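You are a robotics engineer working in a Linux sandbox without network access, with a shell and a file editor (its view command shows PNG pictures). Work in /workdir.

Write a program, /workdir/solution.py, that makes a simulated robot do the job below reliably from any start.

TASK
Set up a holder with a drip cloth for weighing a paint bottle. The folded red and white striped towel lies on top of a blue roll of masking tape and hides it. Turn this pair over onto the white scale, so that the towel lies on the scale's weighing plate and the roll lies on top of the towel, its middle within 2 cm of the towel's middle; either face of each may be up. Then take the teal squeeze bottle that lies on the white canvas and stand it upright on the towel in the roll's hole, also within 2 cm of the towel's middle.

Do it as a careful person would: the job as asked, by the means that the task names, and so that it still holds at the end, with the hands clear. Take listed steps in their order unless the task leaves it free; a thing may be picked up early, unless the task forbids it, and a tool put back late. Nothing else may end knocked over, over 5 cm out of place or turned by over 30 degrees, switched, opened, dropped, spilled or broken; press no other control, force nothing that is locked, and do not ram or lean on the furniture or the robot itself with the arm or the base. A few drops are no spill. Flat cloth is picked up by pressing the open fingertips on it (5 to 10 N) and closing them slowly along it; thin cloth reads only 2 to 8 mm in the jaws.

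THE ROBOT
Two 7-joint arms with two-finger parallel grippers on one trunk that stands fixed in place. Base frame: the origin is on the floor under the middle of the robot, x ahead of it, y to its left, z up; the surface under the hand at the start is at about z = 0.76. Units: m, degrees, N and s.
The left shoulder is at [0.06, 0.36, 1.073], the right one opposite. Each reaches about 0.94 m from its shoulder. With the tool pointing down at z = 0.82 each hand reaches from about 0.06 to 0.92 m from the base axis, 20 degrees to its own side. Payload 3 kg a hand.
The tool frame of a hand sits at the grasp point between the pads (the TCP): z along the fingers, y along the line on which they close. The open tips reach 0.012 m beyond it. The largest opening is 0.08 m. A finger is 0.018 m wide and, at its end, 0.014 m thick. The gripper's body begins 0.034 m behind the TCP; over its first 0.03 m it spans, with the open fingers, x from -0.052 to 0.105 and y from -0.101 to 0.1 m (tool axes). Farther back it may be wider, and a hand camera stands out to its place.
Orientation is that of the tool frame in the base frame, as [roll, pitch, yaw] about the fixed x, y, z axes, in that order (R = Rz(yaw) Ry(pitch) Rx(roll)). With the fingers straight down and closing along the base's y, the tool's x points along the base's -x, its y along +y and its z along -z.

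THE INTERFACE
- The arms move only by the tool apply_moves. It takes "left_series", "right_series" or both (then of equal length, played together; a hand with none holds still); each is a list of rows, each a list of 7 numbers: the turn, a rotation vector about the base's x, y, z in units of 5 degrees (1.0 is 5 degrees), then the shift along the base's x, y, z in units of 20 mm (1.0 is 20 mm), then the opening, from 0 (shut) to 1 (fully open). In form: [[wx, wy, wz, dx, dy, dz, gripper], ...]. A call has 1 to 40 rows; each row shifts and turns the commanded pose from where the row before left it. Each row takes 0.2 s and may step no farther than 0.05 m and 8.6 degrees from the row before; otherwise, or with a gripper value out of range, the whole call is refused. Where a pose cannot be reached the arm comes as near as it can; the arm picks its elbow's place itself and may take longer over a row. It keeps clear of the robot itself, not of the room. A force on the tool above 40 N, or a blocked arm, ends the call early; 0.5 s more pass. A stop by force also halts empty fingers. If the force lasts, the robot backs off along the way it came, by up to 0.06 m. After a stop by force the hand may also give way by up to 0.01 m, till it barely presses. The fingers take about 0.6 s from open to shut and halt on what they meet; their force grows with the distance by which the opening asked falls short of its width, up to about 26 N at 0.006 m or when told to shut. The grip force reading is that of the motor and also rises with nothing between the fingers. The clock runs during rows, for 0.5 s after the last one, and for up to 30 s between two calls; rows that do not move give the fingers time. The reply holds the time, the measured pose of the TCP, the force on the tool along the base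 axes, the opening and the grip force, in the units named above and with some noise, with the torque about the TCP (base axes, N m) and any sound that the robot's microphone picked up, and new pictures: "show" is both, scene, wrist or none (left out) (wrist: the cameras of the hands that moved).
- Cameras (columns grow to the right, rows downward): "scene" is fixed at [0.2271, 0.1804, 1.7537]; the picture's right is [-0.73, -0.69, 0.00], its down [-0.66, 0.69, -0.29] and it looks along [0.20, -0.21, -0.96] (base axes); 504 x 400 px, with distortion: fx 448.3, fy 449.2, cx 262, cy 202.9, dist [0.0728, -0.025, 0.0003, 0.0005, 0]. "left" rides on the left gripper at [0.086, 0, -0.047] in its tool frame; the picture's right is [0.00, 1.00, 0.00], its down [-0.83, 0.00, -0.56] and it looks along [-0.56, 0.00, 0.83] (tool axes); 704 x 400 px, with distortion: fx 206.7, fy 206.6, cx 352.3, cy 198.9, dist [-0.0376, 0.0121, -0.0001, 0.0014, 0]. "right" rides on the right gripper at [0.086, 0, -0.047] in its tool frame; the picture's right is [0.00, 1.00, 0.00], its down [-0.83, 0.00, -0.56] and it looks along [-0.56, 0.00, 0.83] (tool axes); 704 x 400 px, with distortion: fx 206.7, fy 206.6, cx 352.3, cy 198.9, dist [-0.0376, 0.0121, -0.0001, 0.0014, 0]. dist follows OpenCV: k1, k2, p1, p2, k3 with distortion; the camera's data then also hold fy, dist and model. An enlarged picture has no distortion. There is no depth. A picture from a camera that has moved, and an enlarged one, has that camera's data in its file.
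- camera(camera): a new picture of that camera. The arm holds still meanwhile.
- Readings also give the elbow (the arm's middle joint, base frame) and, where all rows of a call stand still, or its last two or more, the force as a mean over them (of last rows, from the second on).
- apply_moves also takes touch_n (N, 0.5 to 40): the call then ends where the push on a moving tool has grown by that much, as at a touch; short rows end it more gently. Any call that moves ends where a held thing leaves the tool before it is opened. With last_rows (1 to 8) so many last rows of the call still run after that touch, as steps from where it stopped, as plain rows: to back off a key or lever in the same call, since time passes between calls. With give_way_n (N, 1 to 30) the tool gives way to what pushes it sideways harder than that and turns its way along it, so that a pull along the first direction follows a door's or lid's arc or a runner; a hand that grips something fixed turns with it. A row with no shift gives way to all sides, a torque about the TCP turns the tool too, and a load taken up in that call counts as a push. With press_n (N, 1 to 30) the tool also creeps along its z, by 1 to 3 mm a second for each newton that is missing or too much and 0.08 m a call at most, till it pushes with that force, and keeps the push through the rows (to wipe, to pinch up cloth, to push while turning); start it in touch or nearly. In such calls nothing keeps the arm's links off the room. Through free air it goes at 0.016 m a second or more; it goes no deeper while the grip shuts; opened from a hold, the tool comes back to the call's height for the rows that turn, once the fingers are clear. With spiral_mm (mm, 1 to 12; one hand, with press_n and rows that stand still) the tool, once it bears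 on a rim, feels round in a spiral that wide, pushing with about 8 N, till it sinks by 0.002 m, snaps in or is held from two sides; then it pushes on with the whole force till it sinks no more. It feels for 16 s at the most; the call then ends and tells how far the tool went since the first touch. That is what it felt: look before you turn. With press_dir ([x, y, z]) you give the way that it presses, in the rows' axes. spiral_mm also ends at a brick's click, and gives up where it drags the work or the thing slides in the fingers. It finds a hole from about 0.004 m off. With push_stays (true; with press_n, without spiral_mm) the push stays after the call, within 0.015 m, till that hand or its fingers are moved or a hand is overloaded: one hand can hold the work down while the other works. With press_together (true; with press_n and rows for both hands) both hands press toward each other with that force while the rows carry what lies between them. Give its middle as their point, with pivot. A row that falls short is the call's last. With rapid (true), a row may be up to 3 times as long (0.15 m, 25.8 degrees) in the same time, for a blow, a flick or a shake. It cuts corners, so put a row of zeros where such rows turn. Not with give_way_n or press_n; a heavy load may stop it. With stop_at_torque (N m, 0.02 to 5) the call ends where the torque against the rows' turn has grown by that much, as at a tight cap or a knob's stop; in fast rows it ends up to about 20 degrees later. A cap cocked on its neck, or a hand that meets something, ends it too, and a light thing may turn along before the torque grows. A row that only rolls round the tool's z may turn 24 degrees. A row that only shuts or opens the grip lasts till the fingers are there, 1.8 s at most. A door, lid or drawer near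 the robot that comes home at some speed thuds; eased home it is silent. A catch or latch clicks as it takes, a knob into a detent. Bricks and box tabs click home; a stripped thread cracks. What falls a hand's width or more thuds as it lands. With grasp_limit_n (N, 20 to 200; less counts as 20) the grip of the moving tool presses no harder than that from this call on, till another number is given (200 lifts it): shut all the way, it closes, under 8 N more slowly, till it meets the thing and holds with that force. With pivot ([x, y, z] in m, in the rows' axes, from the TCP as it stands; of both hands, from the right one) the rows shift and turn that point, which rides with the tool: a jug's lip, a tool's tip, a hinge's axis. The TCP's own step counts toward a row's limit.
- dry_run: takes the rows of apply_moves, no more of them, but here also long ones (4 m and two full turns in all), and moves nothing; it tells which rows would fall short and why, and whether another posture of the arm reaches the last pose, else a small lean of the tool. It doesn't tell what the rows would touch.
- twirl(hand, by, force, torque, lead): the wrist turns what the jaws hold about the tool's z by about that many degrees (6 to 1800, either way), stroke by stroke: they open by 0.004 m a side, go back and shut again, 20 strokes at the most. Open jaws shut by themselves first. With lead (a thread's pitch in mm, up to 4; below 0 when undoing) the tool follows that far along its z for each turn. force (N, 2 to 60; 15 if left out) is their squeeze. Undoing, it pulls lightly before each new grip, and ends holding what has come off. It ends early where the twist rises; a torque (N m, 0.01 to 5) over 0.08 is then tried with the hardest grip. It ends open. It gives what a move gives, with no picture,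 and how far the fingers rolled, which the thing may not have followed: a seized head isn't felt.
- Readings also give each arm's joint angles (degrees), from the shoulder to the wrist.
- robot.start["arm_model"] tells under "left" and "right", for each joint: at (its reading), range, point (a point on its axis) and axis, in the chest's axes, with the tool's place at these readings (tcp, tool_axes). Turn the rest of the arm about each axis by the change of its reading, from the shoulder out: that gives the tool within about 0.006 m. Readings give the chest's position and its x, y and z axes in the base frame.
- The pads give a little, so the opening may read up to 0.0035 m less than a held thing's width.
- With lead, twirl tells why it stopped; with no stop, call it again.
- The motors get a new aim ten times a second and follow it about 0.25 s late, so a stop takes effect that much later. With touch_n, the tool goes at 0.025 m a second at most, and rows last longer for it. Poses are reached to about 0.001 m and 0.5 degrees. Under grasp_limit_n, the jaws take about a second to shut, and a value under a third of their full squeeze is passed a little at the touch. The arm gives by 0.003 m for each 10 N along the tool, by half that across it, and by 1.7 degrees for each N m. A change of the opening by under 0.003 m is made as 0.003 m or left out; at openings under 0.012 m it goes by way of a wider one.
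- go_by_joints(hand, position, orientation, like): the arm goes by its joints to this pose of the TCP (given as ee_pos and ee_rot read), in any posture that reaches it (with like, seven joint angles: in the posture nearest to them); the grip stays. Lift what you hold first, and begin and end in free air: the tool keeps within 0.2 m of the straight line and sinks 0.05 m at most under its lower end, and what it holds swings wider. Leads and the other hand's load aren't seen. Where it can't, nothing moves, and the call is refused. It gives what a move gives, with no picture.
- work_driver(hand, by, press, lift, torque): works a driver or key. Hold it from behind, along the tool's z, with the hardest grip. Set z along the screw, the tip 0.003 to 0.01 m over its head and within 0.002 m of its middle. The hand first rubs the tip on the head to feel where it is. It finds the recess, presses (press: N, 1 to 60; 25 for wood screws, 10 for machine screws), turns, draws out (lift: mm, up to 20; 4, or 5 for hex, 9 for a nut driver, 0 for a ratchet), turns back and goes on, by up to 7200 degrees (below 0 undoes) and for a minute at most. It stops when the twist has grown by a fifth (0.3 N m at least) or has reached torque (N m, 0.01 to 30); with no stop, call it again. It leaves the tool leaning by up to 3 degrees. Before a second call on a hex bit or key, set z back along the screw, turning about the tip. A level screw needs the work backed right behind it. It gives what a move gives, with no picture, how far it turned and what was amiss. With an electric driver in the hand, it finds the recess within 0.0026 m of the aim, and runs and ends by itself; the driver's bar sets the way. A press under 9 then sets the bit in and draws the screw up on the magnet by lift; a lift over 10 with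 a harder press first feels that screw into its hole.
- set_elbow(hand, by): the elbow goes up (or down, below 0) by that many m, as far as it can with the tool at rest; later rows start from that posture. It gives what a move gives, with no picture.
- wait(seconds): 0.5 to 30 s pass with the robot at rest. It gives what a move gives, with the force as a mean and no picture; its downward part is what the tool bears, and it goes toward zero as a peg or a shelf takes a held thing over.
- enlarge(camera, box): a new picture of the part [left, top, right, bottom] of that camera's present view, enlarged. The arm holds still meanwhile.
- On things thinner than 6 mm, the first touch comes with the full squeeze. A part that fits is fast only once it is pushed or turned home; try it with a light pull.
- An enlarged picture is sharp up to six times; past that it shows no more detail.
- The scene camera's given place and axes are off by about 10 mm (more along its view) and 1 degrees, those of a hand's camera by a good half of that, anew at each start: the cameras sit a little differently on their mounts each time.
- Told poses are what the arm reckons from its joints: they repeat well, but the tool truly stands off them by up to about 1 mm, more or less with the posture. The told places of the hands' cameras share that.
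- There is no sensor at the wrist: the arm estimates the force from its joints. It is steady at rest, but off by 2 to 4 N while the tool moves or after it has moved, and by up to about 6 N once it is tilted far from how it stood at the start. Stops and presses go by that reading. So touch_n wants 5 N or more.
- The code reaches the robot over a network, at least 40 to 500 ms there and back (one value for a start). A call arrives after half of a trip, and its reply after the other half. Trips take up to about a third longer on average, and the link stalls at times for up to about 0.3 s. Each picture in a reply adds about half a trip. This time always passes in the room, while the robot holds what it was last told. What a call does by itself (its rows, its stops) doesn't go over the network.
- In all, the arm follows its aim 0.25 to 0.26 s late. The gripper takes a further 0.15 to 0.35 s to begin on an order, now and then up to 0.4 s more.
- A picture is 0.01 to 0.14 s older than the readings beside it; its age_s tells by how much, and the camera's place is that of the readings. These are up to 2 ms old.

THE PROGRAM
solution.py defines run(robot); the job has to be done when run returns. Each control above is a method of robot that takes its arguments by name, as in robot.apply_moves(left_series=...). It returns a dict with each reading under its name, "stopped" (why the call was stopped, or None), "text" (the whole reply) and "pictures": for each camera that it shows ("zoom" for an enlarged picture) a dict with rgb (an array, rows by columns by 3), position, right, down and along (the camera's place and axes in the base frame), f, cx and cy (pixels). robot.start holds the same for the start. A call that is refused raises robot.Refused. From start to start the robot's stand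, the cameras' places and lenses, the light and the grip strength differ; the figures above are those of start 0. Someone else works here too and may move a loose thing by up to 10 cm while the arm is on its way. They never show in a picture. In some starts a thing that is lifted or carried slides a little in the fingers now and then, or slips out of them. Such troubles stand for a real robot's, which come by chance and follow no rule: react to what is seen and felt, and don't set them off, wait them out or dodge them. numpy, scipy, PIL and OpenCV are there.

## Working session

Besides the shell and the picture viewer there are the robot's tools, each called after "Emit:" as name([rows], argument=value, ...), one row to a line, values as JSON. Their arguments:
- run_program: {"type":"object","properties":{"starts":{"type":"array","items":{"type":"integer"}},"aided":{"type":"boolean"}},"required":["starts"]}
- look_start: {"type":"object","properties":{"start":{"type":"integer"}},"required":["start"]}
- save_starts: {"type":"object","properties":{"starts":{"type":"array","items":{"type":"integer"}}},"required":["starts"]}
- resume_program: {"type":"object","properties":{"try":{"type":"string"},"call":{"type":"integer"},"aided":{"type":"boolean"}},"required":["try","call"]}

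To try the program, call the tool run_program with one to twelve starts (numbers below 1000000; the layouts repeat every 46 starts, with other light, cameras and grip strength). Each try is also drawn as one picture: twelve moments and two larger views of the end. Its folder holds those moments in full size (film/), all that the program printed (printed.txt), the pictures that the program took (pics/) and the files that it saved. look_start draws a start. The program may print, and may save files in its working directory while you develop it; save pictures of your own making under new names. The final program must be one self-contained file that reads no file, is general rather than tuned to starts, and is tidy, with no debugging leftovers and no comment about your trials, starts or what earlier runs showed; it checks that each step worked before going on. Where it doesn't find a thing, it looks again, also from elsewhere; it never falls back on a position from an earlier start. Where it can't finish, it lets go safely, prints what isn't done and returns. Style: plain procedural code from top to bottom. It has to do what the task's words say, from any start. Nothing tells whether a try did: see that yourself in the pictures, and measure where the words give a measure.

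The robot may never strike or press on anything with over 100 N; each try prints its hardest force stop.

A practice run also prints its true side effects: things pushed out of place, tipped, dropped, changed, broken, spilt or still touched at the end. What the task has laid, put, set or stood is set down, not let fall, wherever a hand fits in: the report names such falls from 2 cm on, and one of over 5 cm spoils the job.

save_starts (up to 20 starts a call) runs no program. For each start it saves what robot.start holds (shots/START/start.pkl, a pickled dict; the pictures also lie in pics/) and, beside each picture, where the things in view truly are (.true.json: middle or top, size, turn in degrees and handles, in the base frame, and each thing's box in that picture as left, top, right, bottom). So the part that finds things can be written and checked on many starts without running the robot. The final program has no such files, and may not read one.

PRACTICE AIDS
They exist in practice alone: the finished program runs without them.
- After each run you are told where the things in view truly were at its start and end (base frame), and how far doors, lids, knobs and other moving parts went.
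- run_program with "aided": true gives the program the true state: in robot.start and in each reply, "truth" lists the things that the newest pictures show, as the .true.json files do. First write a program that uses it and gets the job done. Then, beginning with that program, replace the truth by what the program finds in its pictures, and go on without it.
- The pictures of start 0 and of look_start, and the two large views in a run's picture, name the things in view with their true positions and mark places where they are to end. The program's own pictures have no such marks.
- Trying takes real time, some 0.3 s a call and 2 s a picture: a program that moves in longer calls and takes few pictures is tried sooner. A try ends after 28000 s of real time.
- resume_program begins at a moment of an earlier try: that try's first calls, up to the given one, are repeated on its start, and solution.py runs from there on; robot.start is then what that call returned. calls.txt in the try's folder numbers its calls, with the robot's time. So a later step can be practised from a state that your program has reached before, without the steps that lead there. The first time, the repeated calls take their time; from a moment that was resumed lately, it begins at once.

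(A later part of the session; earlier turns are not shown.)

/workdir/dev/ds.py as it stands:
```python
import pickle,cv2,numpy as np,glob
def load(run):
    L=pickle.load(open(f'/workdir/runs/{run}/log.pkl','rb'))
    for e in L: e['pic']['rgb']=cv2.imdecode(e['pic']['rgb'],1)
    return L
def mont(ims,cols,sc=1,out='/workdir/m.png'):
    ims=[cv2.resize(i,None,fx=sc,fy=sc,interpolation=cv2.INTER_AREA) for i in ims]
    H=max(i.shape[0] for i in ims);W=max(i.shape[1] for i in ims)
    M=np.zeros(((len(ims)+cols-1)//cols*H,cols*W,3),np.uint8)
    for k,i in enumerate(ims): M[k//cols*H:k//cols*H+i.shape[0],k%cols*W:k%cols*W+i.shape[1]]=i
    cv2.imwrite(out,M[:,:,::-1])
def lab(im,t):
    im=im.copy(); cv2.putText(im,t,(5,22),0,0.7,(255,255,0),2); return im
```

```bash
cd /workdir; sed -n '42,200p' runs/029_start4/log.txt | grep -v -E "let_go|pic[0-9]+ left (scoop_towel/look|inspect)" | cut -c1-150 | head -100
```

```text
  #29 t66 l scoop_towel [424 148 944] F [ 0  0 -3] g17.0  q [8,16,16,119,12,90,-73]
  #31 t71 l lay_towel/hover [ 418 -115  945] F [ 2  1 -4] g0.0 INJECTED q [22,14,29,129,87,27,-34]
Setback: INJECTED
  #36 t85 l inspect_scale/look_down [ 474  -79 1000] F [ 1  0 -2] g79.6  q [30,25,13,94,11,80,40]
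    TRUE towel [ 397 -134  793  -45   11]
DBG scale [ 0.4165 -0.0983  0.778 ] 1.5 towel [ 0.3977 -0.1495  0.7846] 0.006546661402596397 roll (array([0.4022, 0.1475, 0.7757]), 0.0002665767030344
  #38 t88 l scoop_towel/look_closely/look_down [ 456 -150  916] F [ 2 -2 -2] g79.6  q [36,37,14,88,10,73,44]
DBG edge -132.5370666438524 -0.026564808862101295 True -0.014942206762864153 [ 0.4788 -0.1848  0.7916] [ 0.4038 -0.152   0.7916] 0.009632378822241983
  #40 t95 l scoop_towel/nudge_towel [342 -60 832] F [ 1  1 -3] g0.0  q [28,20,26,136,-19,28,-63]
  #41 t99 l scoop_towel/nudge_towel [381 -96 793] F [ 2 -1 -4] g0.0  q [32,32,21,124,-24,28,-61]
  #42 t101 l scoop_towel/nudge_towel [381 -95 874] F [ 1  0 -2] g0.0  q [27,21,28,126,-16,37,-66]
  #43 t107 l scoop_towel/look_closely/look_down [ 461 -153  922] F [-1  0 -1] g79.9  q [37,38,13,85,10,75,44]
    TRUE towel [ 411 -180  794  -58   17]
  #45 t109 l scoop_towel/look_closely/look_down [ 476 -187  922] F [0 0 0] g79.9  q [39,45,13,73,10,79,46]
  #47 t113 l scoop_towel [463 -99 890] F [ 0  0 -2] g79.9  q [10,38,31,102,28,64,-36]
  #48 pic13 left scoop_towel
DBG via (array([0.0016, 0.0058, 0.0014]), 0.0051733430209272456)
  #49 t117 l scoop_towel [ 463 -100  825] F [ 0 -2  1] g79.6 row 9  force on the tool changed by as much as was q [12,46,30,101,27,59,-38]
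Setback: stopped in row 9 (left hand): the force on the tool changed by as much as was asked; the commanded pose now lies on the row's line, as far al
  #54 t131 l inspect_scale/look_down [474 -78 999] F [ 2  1 -1] g79.9  q [30,25,13,94,12,80,39]
DBG scale [ 0.4165 -0.0983  0.778 ] 1.5 towel [ 0.4143 -0.1862  0.7849] 0.005562517596438645 roll (array([0.4023, 0.1476, 0.7757]), 0.0002776641818999
  #56 t134 l scoop_towel/look_closely/look_down [ 472 -186  916] F [ 0  1 -3] g79.9  q [38,45,14,74,9,78,46]
DBG edge -56.91260483963697 -0.049432115975288016 True -0.03508618767943185 [ 0.4565 -0.1027  0.791 ] [ 0.4165 -0.1878  0.791 ] 0.008330596743861033
  #58 t139 l scoop_towel/nudge_towel [ 294 -208  833] F [ 3  0 -4] g0.0  q [49,33,19,113,-17,37,22]
  #59 t144 l scoop_towel/nudge_towel [ 356 -169  792] F [ 0  2 -4] g0.0  q [44,36,17,113,-18,33,16]
  #60 t146 l scoop_towel/nudge_towel [ 356 -169  872] F [ 2  1 -3] g0.0  q [41,27,20,115,-14,41,13]
  #61 t150 l scoop_towel/look_closely/look_down [ 474 -188  922] F [ 2  1 -4] g79.9  q [38,46,15,73,8,79,47]
    TRUE towel [ 453 -185  784  -79   15]
  #63 t152 l scoop_towel/look_closely/look_down [ 520 -191  923] F [ 1  0 -4] g79.9  q [38,55,14,56,7,88,46]
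  #65 t156 l scoop_towel [ 531 -128  890] F [ 3  1 -3] g79.9  q [21,66,31,51,7,99,-39]
  #66 pic18 left scoop_towel
DBG via (array([0.0043, 0.0065, 0.0014]), 0.009619495976077353)
  #67 t162 l scoop_towel [ 498 -133  811] F [ 2 -3 -2] g79.9  q [20,66,31,64,7,87,-42]
  #68 t165 l scoop_towel/set_fingers [ 498 -133  811] F [ 2 -4 -2] g0.0  q [20,66,31,64,7,87,-42]
Setback: the towel is not in the fingers (gap 0 mm)
  #73 t181 l inspect_scale/look_down [475 -78 998] F [ 2 -2 -2] g79.6  q [30,25,13,94,11,80,40]
    TRUE towel [ 414 -216  777  -69    0]
DBG scale [ 0.4165 -0.0983  0.778 ] 1.5 towel [ 0.4189 -0.2189  0.784 ] 0.009620059688358322 roll (array([0.4022, 0.1475, 0.7755]), 0.0002493349694941
  #75 t184 l scoop_towel/look_closely/look_down [ 482 -219  966] F [ 2  0 -2] g79.6 row 9  force on the tool passed its limit at 40 N  q [40,48,15,62,
Setback: stopped in row 9 (left hand): the force on the tool passed its limit at 40 N (the readings are from after the stop); the commanded pose is no
  #80 t198 l inspect_scale/look_down [474 -78 999] F [-1  0 -2] g79.6  q [31,25,13,94,12,80,39]
DBG scale [ 0.4165 -0.0983  0.778 ] 1.5 towel [ 0.4189 -0.2182  0.7842] 0.009210154381471615 roll (array([0.402 , 0.1477, 0.7753]), 0.0002809747694021
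  #82 t201 l scoop_towel/look_closely/look_down [ 478 -218  970] F [ 0  0 -3] g79.6 row 8  force on the tool passed its limit at 40 N  q [41,50,14,59,
Setback: stopped in row 8 (left hand): the force on the tool passed its limit at 40 N (the readings are from after the stop); the commanded pose is no
  #87 t213 l inspect_scale/look_down [475 -79 999] F [ 2 -1 -2] g79.6  q [30,25,13,94,11,81,40]
DBG scale [ 0.4165 -0.0983  0.778 ] 1.5 towel [ 0.4188 -0.2187  0.7842] 0.009491630796125458 roll (array([0.4021, 0.1474, 0.7756]), 0.0003087529687713
  #89 t216 l scoop_towel/look_closely/look_down [ 477 -218  940] F [ 2 -1 -2] g79.6 row 9  force on the tool passed its limit at 40 N  q [40,50,14,62,
Setback: stopped in row 9 (left hand): the force on the tool passed its limit at 40 N (the readings are from after the stop); the commanded pose is no
  #94 t228 l inspect_scale/look_down [474 -78 999] F [ 2  1 -2] g79.6  q [30,25,14,94,11,80,40]
DBG scale [ 0.4165 -0.0983  0.778 ] 1.5 towel [ 0.4186 -0.2179  0.7842] 0.009142509376095237 roll (array([0.4021, 0.1478, 0.7758]), 0.0002577255440097
  #96 t231 l scoop_towel/look_closely/look_down [ 477 -219  916] F [ 3  0 -3] g79.6  q [40,52,15,62,8,83,49]
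DBG edge -68.11528750293617 -0.05 True -0.015825874805314603 [ 0.4769 -0.1447  0.7913] [ 0.4196 -0.2217  0.7913] 0.010997648660609698
  #98 t234 l scoop_towel/nudge_towel [ 465 -211  913] F [ 1 -1  0] g0.0 row 4 (right hand): the force on the tool passed i q [40,48,15,70,6,79,45]
Setback: stopped in row 4 (right hand): the force on the tool passed its limit at 47 N (the readings are from after the stop) (hand on the other arm);
  #103 t248 l inspect_scale/look_down [475 -78 999] F [ 0 -1 -5] g79.9  q [30,25,14,94,11,80,39]
DBG scale [ 0.4165 -0.0983  0.778 ] 1.5 towel [ 0.4189 -0.2187  0.7839] 0.009420573793344456 roll (array([0.4022, 0.1476, 0.7753]), 0.0002360802638158
  #105 t251 l scoop_towel/look_closely/look_down [ 478 -219  958] F [ 1 -1 -1] g79.9 row 9 (right hand): the force on the tool passed i q [40,50,15,61
Setback: stopped in row 9 (right hand): the force on the tool passed its limit at 40 N (the readings are from after the stop); the commanded pose is n
  #110 t263 l inspect_scale/look_down [475 -79 999] F [ 2  0 -2] g79.9  q [31,25,13,94,11,81,39]
DBG scale [ 0.4165 -0.0983  0.778 ] 1.5 towel [ 0.4189 -0.2184  0.7842] 0.009251760067813102 roll (array([0.4021, 0.1472, 0.7755]), 0.0002430446646314
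  #112 t266 l scoop_towel/look_closely/look_down [ 476 -218  915] F [ 0  2 -3] g79.9  q [41,52,14,63,8,82,49]
DBG edge -68.12960783021134 -0.05 True -0.017906583838202886 [ 0.4748 -0.1456  0.7914] [ 0.4194 -0.2217  0.7914] 0.010910741055925694
  #114 t270 l scoop_towel/nudge_towel [ 468 -215  915] F [ 2 -1  0] g0.0 row 3 (right hand): the force on the tool passed i q [13,74,73,64,-45,90,68]
Setback: stopped in row 3 (right hand): the force on the tool passed its limit at 40 N (the readings are from after the stop); the commanded pose is n
Not done
```

View /workdir/runs/029_start4/film.png

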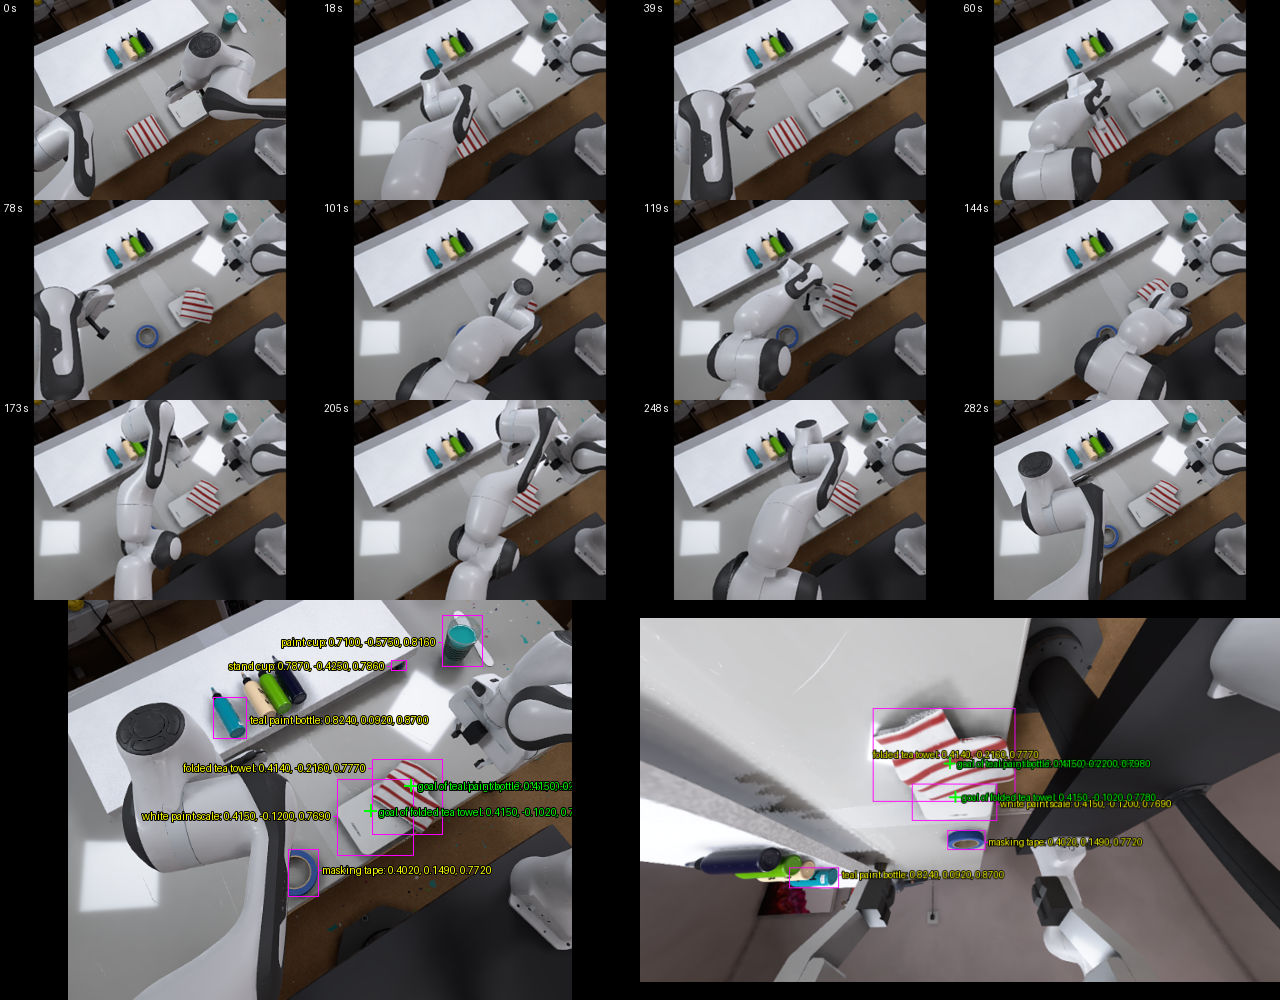

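```bash
cd /workdir/dev; grep -n -B3 "held thing" ../runs/029_start5/log.txt | cut -c1-150 | head -5; python3 - <<'EOF'
from ds import *
ims=[]
for s in range(8):
    L=load('029_start%d'%s)
    E=[e for e in L if e['tag'].startswith('inspect')]
    C=[e for e in L if e['tag'].startswith('scoop_towel/look_cl')]
    ims.append(lab((C[1] if len(C)>1 else E[1])['pic']['rgb'][:330,130:574].copy(),'%d'%s))
    if s in (4,5): ims.append(lab(C[2]['pic']['rgb'][:330,130:574].copy(),'%d b'%s))
mont(ims,4,0.7)
EOF
```

```text
46-DBG via (array([0.0049, 0.0024, 0.0013]), 0.0027421882469158454)
47-  #34 t76 l scoop_towel [ 431 -109  810] F [ 0  0 -1] g80.0  q [18,54,30,87,10,77,-46]
48-  #35 t79 l scoop_towel/set_fingers [ 431 -109  811] F [-2  0  3] g19.5  q [18,54,30,87,10,77,-46]
49:  #36 t80 l scoop_towel [ 414 -110  892] F [-1 -1 -1] g0.0 row 6  held thing left the tool; the commanded pos q [17,43,32,92,14,81,-44]
50:Setback: stopped in row 6 (left hand): the held thing left the tool; the commanded pose is now the measured one
```

View /workdir/m.png

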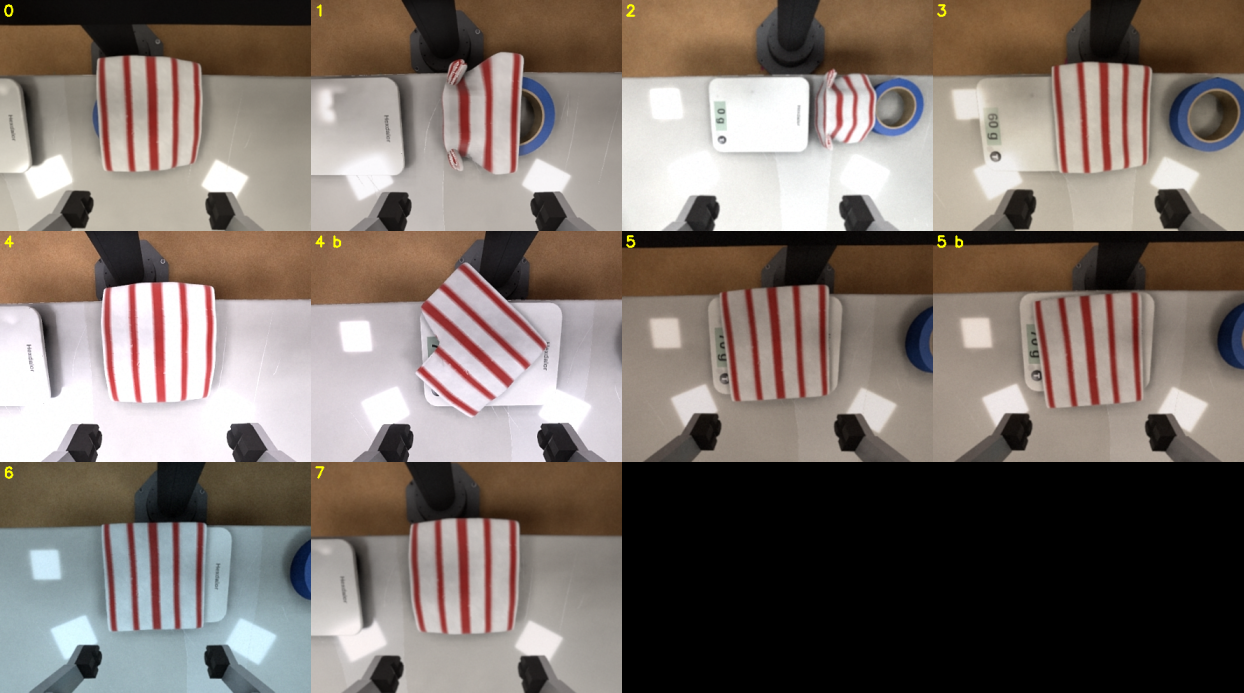

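```bash
cd /workdir/dev; ls; cat p1.py
```

```text
base.py
ds.py
e1.py
e2.py
ev.py
ik.py
inj.py
mk.sh
p1.py
p1_old.py
p2.py
p2_old.py
pv.py
pz.py
t1.py
t2.py
t3.py
t4.py
vis.py
wrap.py
x1.py
x2.py
x3.py
x4.py
x5.py
x6.py
x7.py
xb.py
xi.py
"""Lay the towel on the scale, the tape roll on the towel, and stand the teal bottle in the roll."""
import cv2
import numpy as np
from scipy.optimize import least_squares
from scipy.spatial.transform import Rotation

X, Y, Z = np.eye(3)

# Sizes of the things, in m.
TABLE = 0.76
SCALE_TOP = TABLE + 0.018
TOWEL_THICK = 0.017
TOWEL_HALF = 0.079
TOWEL_TOP = SCALE_TOP + TOWEL_THICK
ROLL_HEIGHT = 0.025
ROLL_RADIUS = 0.056
ROLL_WALL = 0.047
BOTTLE_RADIUS = 0.022
BOTTLE_HALF = 0.061
SCALE_SIDE = 0.075  # this and the next two are measured from the middle of the weighing plate
SCALE_END = 0.082
BUTTON = np.array([0.048, -0.097, 0.0])

ANGLES = np.radians(np.arange(0, 360, 10))
CIRCLE = np.stack([np.cos(ANGLES), np.sin(ANGLES)])


# ---------------------------------------------------------------- geometry

def unit(v):
    v = np.asarray(v, float)
    return v / np.linalg.norm(v, axis=-1, keepdims=True)


def turn(axis, degrees):
    return Rotation.from_rotvec(unit(axis) * np.radians(degrees)).as_matrix()


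def heading(v):
    return np.degrees(np.arctan2(v[1], v[0]))


def wrap(angle, period=360):
    return (angle + period / 2) % period - period / 2


def apart(a, b):
    """Distance seen from above."""
    return float(np.hypot(a[0] - b[0], a[1] - b[1]))


def at_height(p, z):
    return np.array([p[0], p[1], z])


def lathe(profile):
    """Points on a round body, from (height, radius) pairs."""
    return np.vstack([np.column_stack([r * CIRCLE.T, np.full(len(ANGLES), h)]) for h, r in profile])


# The coloured part of each thing, about its middle.
SHAPES = {
    "towel": np.array([[x, y, z] for x in (-0.078, 0.078) for y in (-0.069, 0.069) for z in (0.0, 0.006)]),
    "roll": lathe([(-ROLL_HEIGHT / 2, ROLL_RADIUS), (ROLL_HEIGHT / 2, ROLL_RADIUS)]),
    "bottle": lathe([(-0.0615, 0.018), (-0.057, 0.0213), (0.025, 0.021), (0.04, 0.018), (0.049, 0.012)]),
}


# ---------------------------------------------------------------- pictures

def make_view(picture, mount):
    """A white-balanced picture with its camera; mount corrects the camera's told place and roll."""
    axes = np.column_stack([picture["right"], picture["down"], picture["along"]])
    rgb = cv2.GaussianBlur(picture["rgb"].astype(np.float32), (0, 0), 0.7)
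    high, low = rgb.max(2), rgb.min(2)
    grey = (high - low < 0.3 * high) & (high < 245) & (high > np.percentile(high, 45))
    white = np.median(rgb[grey], axis=0) if grey.sum() > 1000 else np.full(3, 200, np.float32)
    lens = np.array([[picture["f"], 0, picture["cx"]], [0, picture.get("fy", picture["f"]), picture["cy"]], [0, 0, 1]])
    return {"at": picture["position"] + axes @ mount[:3], "axes": axes @ turn(Z, mount[3]), "lens": lens,
            "dist": np.array(picture.get("dist", np.zeros(5)), float), "rgb": rgb / white}


def undistort(view, pixels):
    return cv2.undistortPoints(np.asarray(pixels, float).reshape(-1, 1, 2), view["lens"], view["dist"]).reshape(-1, 2)


def ideal(view, points):
    """Where points lie on the camera's ideal picture plane."""
    local = (points - view["at"]) @ view["axes"]
    return np.clip(local[..., :2] / np.maximum(local[..., 2:], 0.005), -5, 5)


def project(view, points):
    x, y = np.moveaxis(ideal(view, points), -1, 0)
    k1, k2, p1, p2, k3 = view["dist"]
    r = np.minimum(x * x + y * y, 5)
    gain = 1 + r * (k1 + r * (k2 + r * k3))
    u = x * gain + 2 * p1 * x * y + p2 * (r + 2 * x * x)
    v = y * gain + 2 * p2 * x * y + p1 * (r + 2 * y * y)
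    return np.stack([u, v], -1) * np.diag(view["lens"])[:2] + view["lens"][:2, 2]


def sample(view, image, points):
    """The image's values where a grid of points shows in it; 0 outside."""
    pixels = project(view, points).astype(np.float32)
    return cv2.remap(image, pixels[..., 0], pixels[..., 1], cv2.INTER_LINEAR)


def table_grid(z, step):
    """Level points over the part of the table that the hands work on."""
    x, y = np.meshgrid(np.arange(0.2, 1.1, step), np.arange(-0.5, 0.5, step))
    return np.dstack([x, y, np.full_like(x, z)])


def measure_mount(view, gap):
    """The camera's offset on its mount, from where the two open finger pads show; None if they are unclear."""
    grey = view["rgb"].mean(2)
    corners = []
    for inward, left in ((1, 215), (-1, 385)):
        patch = cv2.resize(grey[235:325, left:left + 105], None, fx=4, fy=4, interpolation=cv2.INTER_CUBIC)
        dark, behind = np.percentile(patch, 3), np.median(patch[:100])
        count, labels, stats, _ = cv2.connectedComponentsWithStats(np.uint8(patch < 0.55 * dark + 0.45 * behind))
        if count < 2:
            return None
        v, u = np.nonzero(labels == 1 + np.argmax(stats[1:, cv2.CC_STAT_AREA]))
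        tip = v < v.min() + 120
        ends = np.column_stack([u[tip], v[tip]])[[np.argmax(inward * u[tip]), np.argmin(v[tip])]]
        corners.append(np.diag(undistort(view, ends / 4 + [left - 0.375, 235 - 0.375])))
    (left_u, left_v), (right_u, right_v) = corners
    depth = gap / (right_u - left_u)
    forward = 0.0999 - depth
    mount = np.array([-(left_u + right_u) / 2 * depth, 0.0329 - (left_v + right_v) / 2 * (0.0921 - forward), forward,
                      0.2 - np.degrees((right_v - left_v) / (right_u - left_u + 0.1))])
    return mount if np.all(np.abs(mount) < [0.015, 0.015, 0.025, 2.5]) else None


def colour_mask(view, thing):
    r, g, b = np.moveaxis(view["rgb"], 2, 0)
    bright = view["rgb"].max(2) + 0.03
    if thing == "towel":
        mask = (r - np.maximum(g, b) > 0.3 * bright) & (g - b < 0.2 * (r - b))
    elif thing == "roll":
        mask = (b - r > 0.3 * bright) & (b - g > 0.45 * (b - r))
    else:
        mask = (np.minimum(g, b) - r > 0.35 * bright) & (abs(b - g) < 0.35 * (np.maximum(g, b) - r))
    return cv2.medianBlur(np.uint8(mask), 3)


def outline(view, thing, points):
    """How far the thing's colour reaches in each direction of the picture, from the blobs at these points."""
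    count, labels, stats, _ = cv2.connectedComponentsWithStats(colour_mask(view, thing))
    near = np.zeros(labels.shape, np.uint8)
    cv2.fillConvexPoly(near, cv2.convexHull(project(view, points).astype(np.int32)), 1)
    area = stats[:, cv2.CC_STAT_AREA]
    inside = np.bincount(labels[near > 0], minlength=count) > 0.2 * area
    inside[0] = False
    if not inside.any() or area[inside].sum() < 40:
        return None
    v, u = np.nonzero((inside & (area > 0.06 * area[inside].max()))[labels])
    hull = cv2.convexHull(np.column_stack([u, v]).astype(np.int32))
    return (undistort(view, hull) @ CIRCLE).max(0) + 0.3 / view["lens"][0, 0]


def fit(views, thing, middle, axes, freedom, region=None):
    """Shift and turn the thing's shape until its outline matches the views.

    freedom holds the likely change: three shifts in m and three turns in degrees, on the base's axes.
    """
    shape = SHAPES[thing]
    seen = [(view, outline(view, thing, middle + 1.1 * shape @ axes.T if region is None else region)) for view in views]
    seen = [(view, reach) for view, reach in seen if reach is not None]
    if not seen:
        return None

    def placed(x):
        change = x * freedom
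        return middle + change[:3], Rotation.from_rotvec(change[3:], degrees=True).as_matrix() @ axes

    def misses(x):
        p, r = placed(x)
        return np.concatenate([1000 * (reach - (ideal(view, p + shape @ r.T) @ CIRCLE).max(0))
                               * max(0.03, (p - view["at"]) @ view["axes"][:, 2]) for view, reach in seen])

    def cost(x):
        miss = misses(x)
        softness = np.where(miss > 0, 4.0, 1.0)  # a hidden part only makes an outline smaller
        return np.r_[miss / (1 + (miss / softness) ** 2) ** 0.3, 3 * x]

    x = least_squares(cost, np.zeros(6), max_nfev=25, ftol=1e-3).x
    p, r = placed(x)
    return {"middle": p, "axes": r, "miss": float(np.abs(misses(x)).mean()) / 1000}


def blobs(view, thing, z):
    """The largest patches of the thing's colour, as points on the level z."""
    step = 0.004
    grid = table_grid(z, step)
    mask = sample(view, colour_mask(view, thing), grid)
    size = 11 if thing == "towel" else 3
    count, labels = cv2.connectedComponents(cv2.dilate(mask, np.ones((size, size), np.uint8)))
    found = sorted((grid[(labels == k) & (mask > 0)] for k in range(1, count)), key=len, reverse=True)
    return [points for points in found[:3] if len(points) * step ** 2 > (0.0003 if thing == "roll" else 0.0008)]


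def box_of(points):
    """Middle and heading of the long side of the smallest box round level points."""
    middle, (first, second), angle = cv2.minAreaRect(points[:, :2].astype(np.float32))
    return at_height(middle, points[0, 2]), angle if first >= second else angle + 90


def best_fit(fits, limit):
    fits = [found for found in fits if found and found["miss"] < limit]
    return min(fits, key=lambda found: found["miss"], default=None)


def see_towel(view, z):
    """The towel at about the height z, with the points of its red stripes and of any blue near it."""
    for points in blobs(view, "towel", z):
        middle, angle = box_of(points)
        towel = best_fit([fit([view], "towel", middle, turn(Z, angle + quarter), [0.05, 0.05, 0.003, 0, 0, 20], points)
                          for quarter in (0, 90)], 0.03)
        if towel:
            blue = [patch for patch in blobs(view, "roll", TABLE + ROLL_HEIGHT) if apart(patch.mean(0), middle) < 0.16]
            return {**towel, "red": points, "blue": blue}
    return None


def see_roll(view, z):
    return best_fit([fit([view], "roll", box_of(points)[0], np.eye(3), [0.05, 0.05, 0.03, 0, 0, 0], points)
                     for points in blobs(view, "roll", z)], 0.005)


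def see_bottle(views):
    """The teal bottle, lying, leaning or standing; its third axis points to the black cap."""
    eye = views[0]["at"]
    for points in blobs(views[0], "bottle", TABLE + 0.07):
        middle, angle = box_of(points)
        region = np.vstack([eye + depth * (points - eye) for depth in (0.75, 1.25)])
        guesses = [np.eye(3), turn(Z, angle) @ turn(Y, 90), turn(Z, angle) @ turn(Y, -90)]
        fits = [fit(views, "bottle", middle, axes, [0.1, 0.1, 0.1, 40, 40, 40], region) for axes in guesses]
        fits = [found for found in fits if found and found["miss"] < 0.004]
        if fits:
            return min(fits, key=lambda found: found["miss"] + 0.002 * cap_brightness(views[0], found))
    return None


def cap_brightness(view, bottle):
    cap = bottle["middle"] + lathe([(0.055, 0.004), (0.06, 0.004)]) @ bottle["axes"].T
    return float(np.median(sample(view, view["rgb"], cap[None]).max(2)))


def scale_rim(grow):
    """Points along the scale's four sides, about the middle of its weighing plate."""
    x, y, along = SCALE_SIDE + grow, 0.1 + grow, np.linspace(-1, 1, 15)
    sides = [(side * x, 0.08 * k) for side in (-1, 1) for k in along] + \
            [(0.055 * k, side * y) for side in (-1, 1) for k in along]
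    return np.array([[a, b + SCALE_END - 0.1, 0] for a, b in sides])


def scale_scores(view, buttons, yaws):
    """How well the scale's rim and green display show, for each guess of its button's place and its yaw."""
    spin = Rotation.from_euler("z", np.reshape(yaws, (-1, 1)), degrees=True).as_matrix()

    def colours(points):
        return sample(view, view["rgb"], buttons[:, None] + np.einsum("gij,pj->gpi", spin, points - BUTTON)) + 0.02

    def green(points):
        rgb = colours(np.array(points))
        return (rgb[..., 1] / rgb.mean(2) - 1).mean(1)

    rim = np.log(colours(scale_rim(-0.003)).mean(2) / colours(scale_rim(0.003)).mean(2))
    across = np.linspace(-0.027, 0.027, 10)
    display = green([[x, y, 0] for x in across for y in (-0.106, -0.088)])
    plain = green([[x, y, 0] for x in across for y in (-0.114, -0.08)])
    return np.clip(rim / 0.08, -0.3, 1).mean(1) + np.clip((display - plain) / 0.08, 0, 0.5)


def see_scale(view):
    """The middle of the weighing plate and the scale's yaw, starting from the round dark button."""
    grid = table_grid(SCALE_TOP, 0.002)
    grey = sample(view, np.ascontiguousarray(view["rgb"].max(2)), grid)
    radius = np.hypot(*np.mgrid[-8:9, -8:9])
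    disc = np.float32((radius > 1.5) & (radius < 4.2))
    around = cv2.erode(grey, np.uint8((radius > 6.2) & (radius < 7.6)))
    spot = (around - cv2.filter2D(grey, -1, disc / disc.sum())) / (around + 0.3)
    peaks = np.argwhere((spot > 0.1) & (spot == cv2.dilate(spot, np.ones((15, 15)))))
    best = None
    for row, column in sorted(peaks, key=lambda peak: -spot[tuple(peak)])[:4]:
        button, yaw = grid[row, column], 0.0
        for shifts, turns in (([0], np.arange(-180, 180, 1.5)), (np.linspace(-0.002, 0.002, 5), np.arange(-3, 3.1, 0.5))):
            guesses = np.array([[dx, dy, 0, yaw + angle] for dx in shifts for dy in shifts for angle in turns])
            scores = scale_scores(view, button + guesses[:, :3], guesses[:, 3])
            button, yaw = button + guesses[scores.argmax(), :3], guesses[scores.argmax(), 3]
        if scores.max() > (best["score"] if best else 0.5):
            best = {"middle": button - turn(Z, yaw) @ BUTTON, "yaw": yaw, "button": button, "score": scores.max()}
    return best
```

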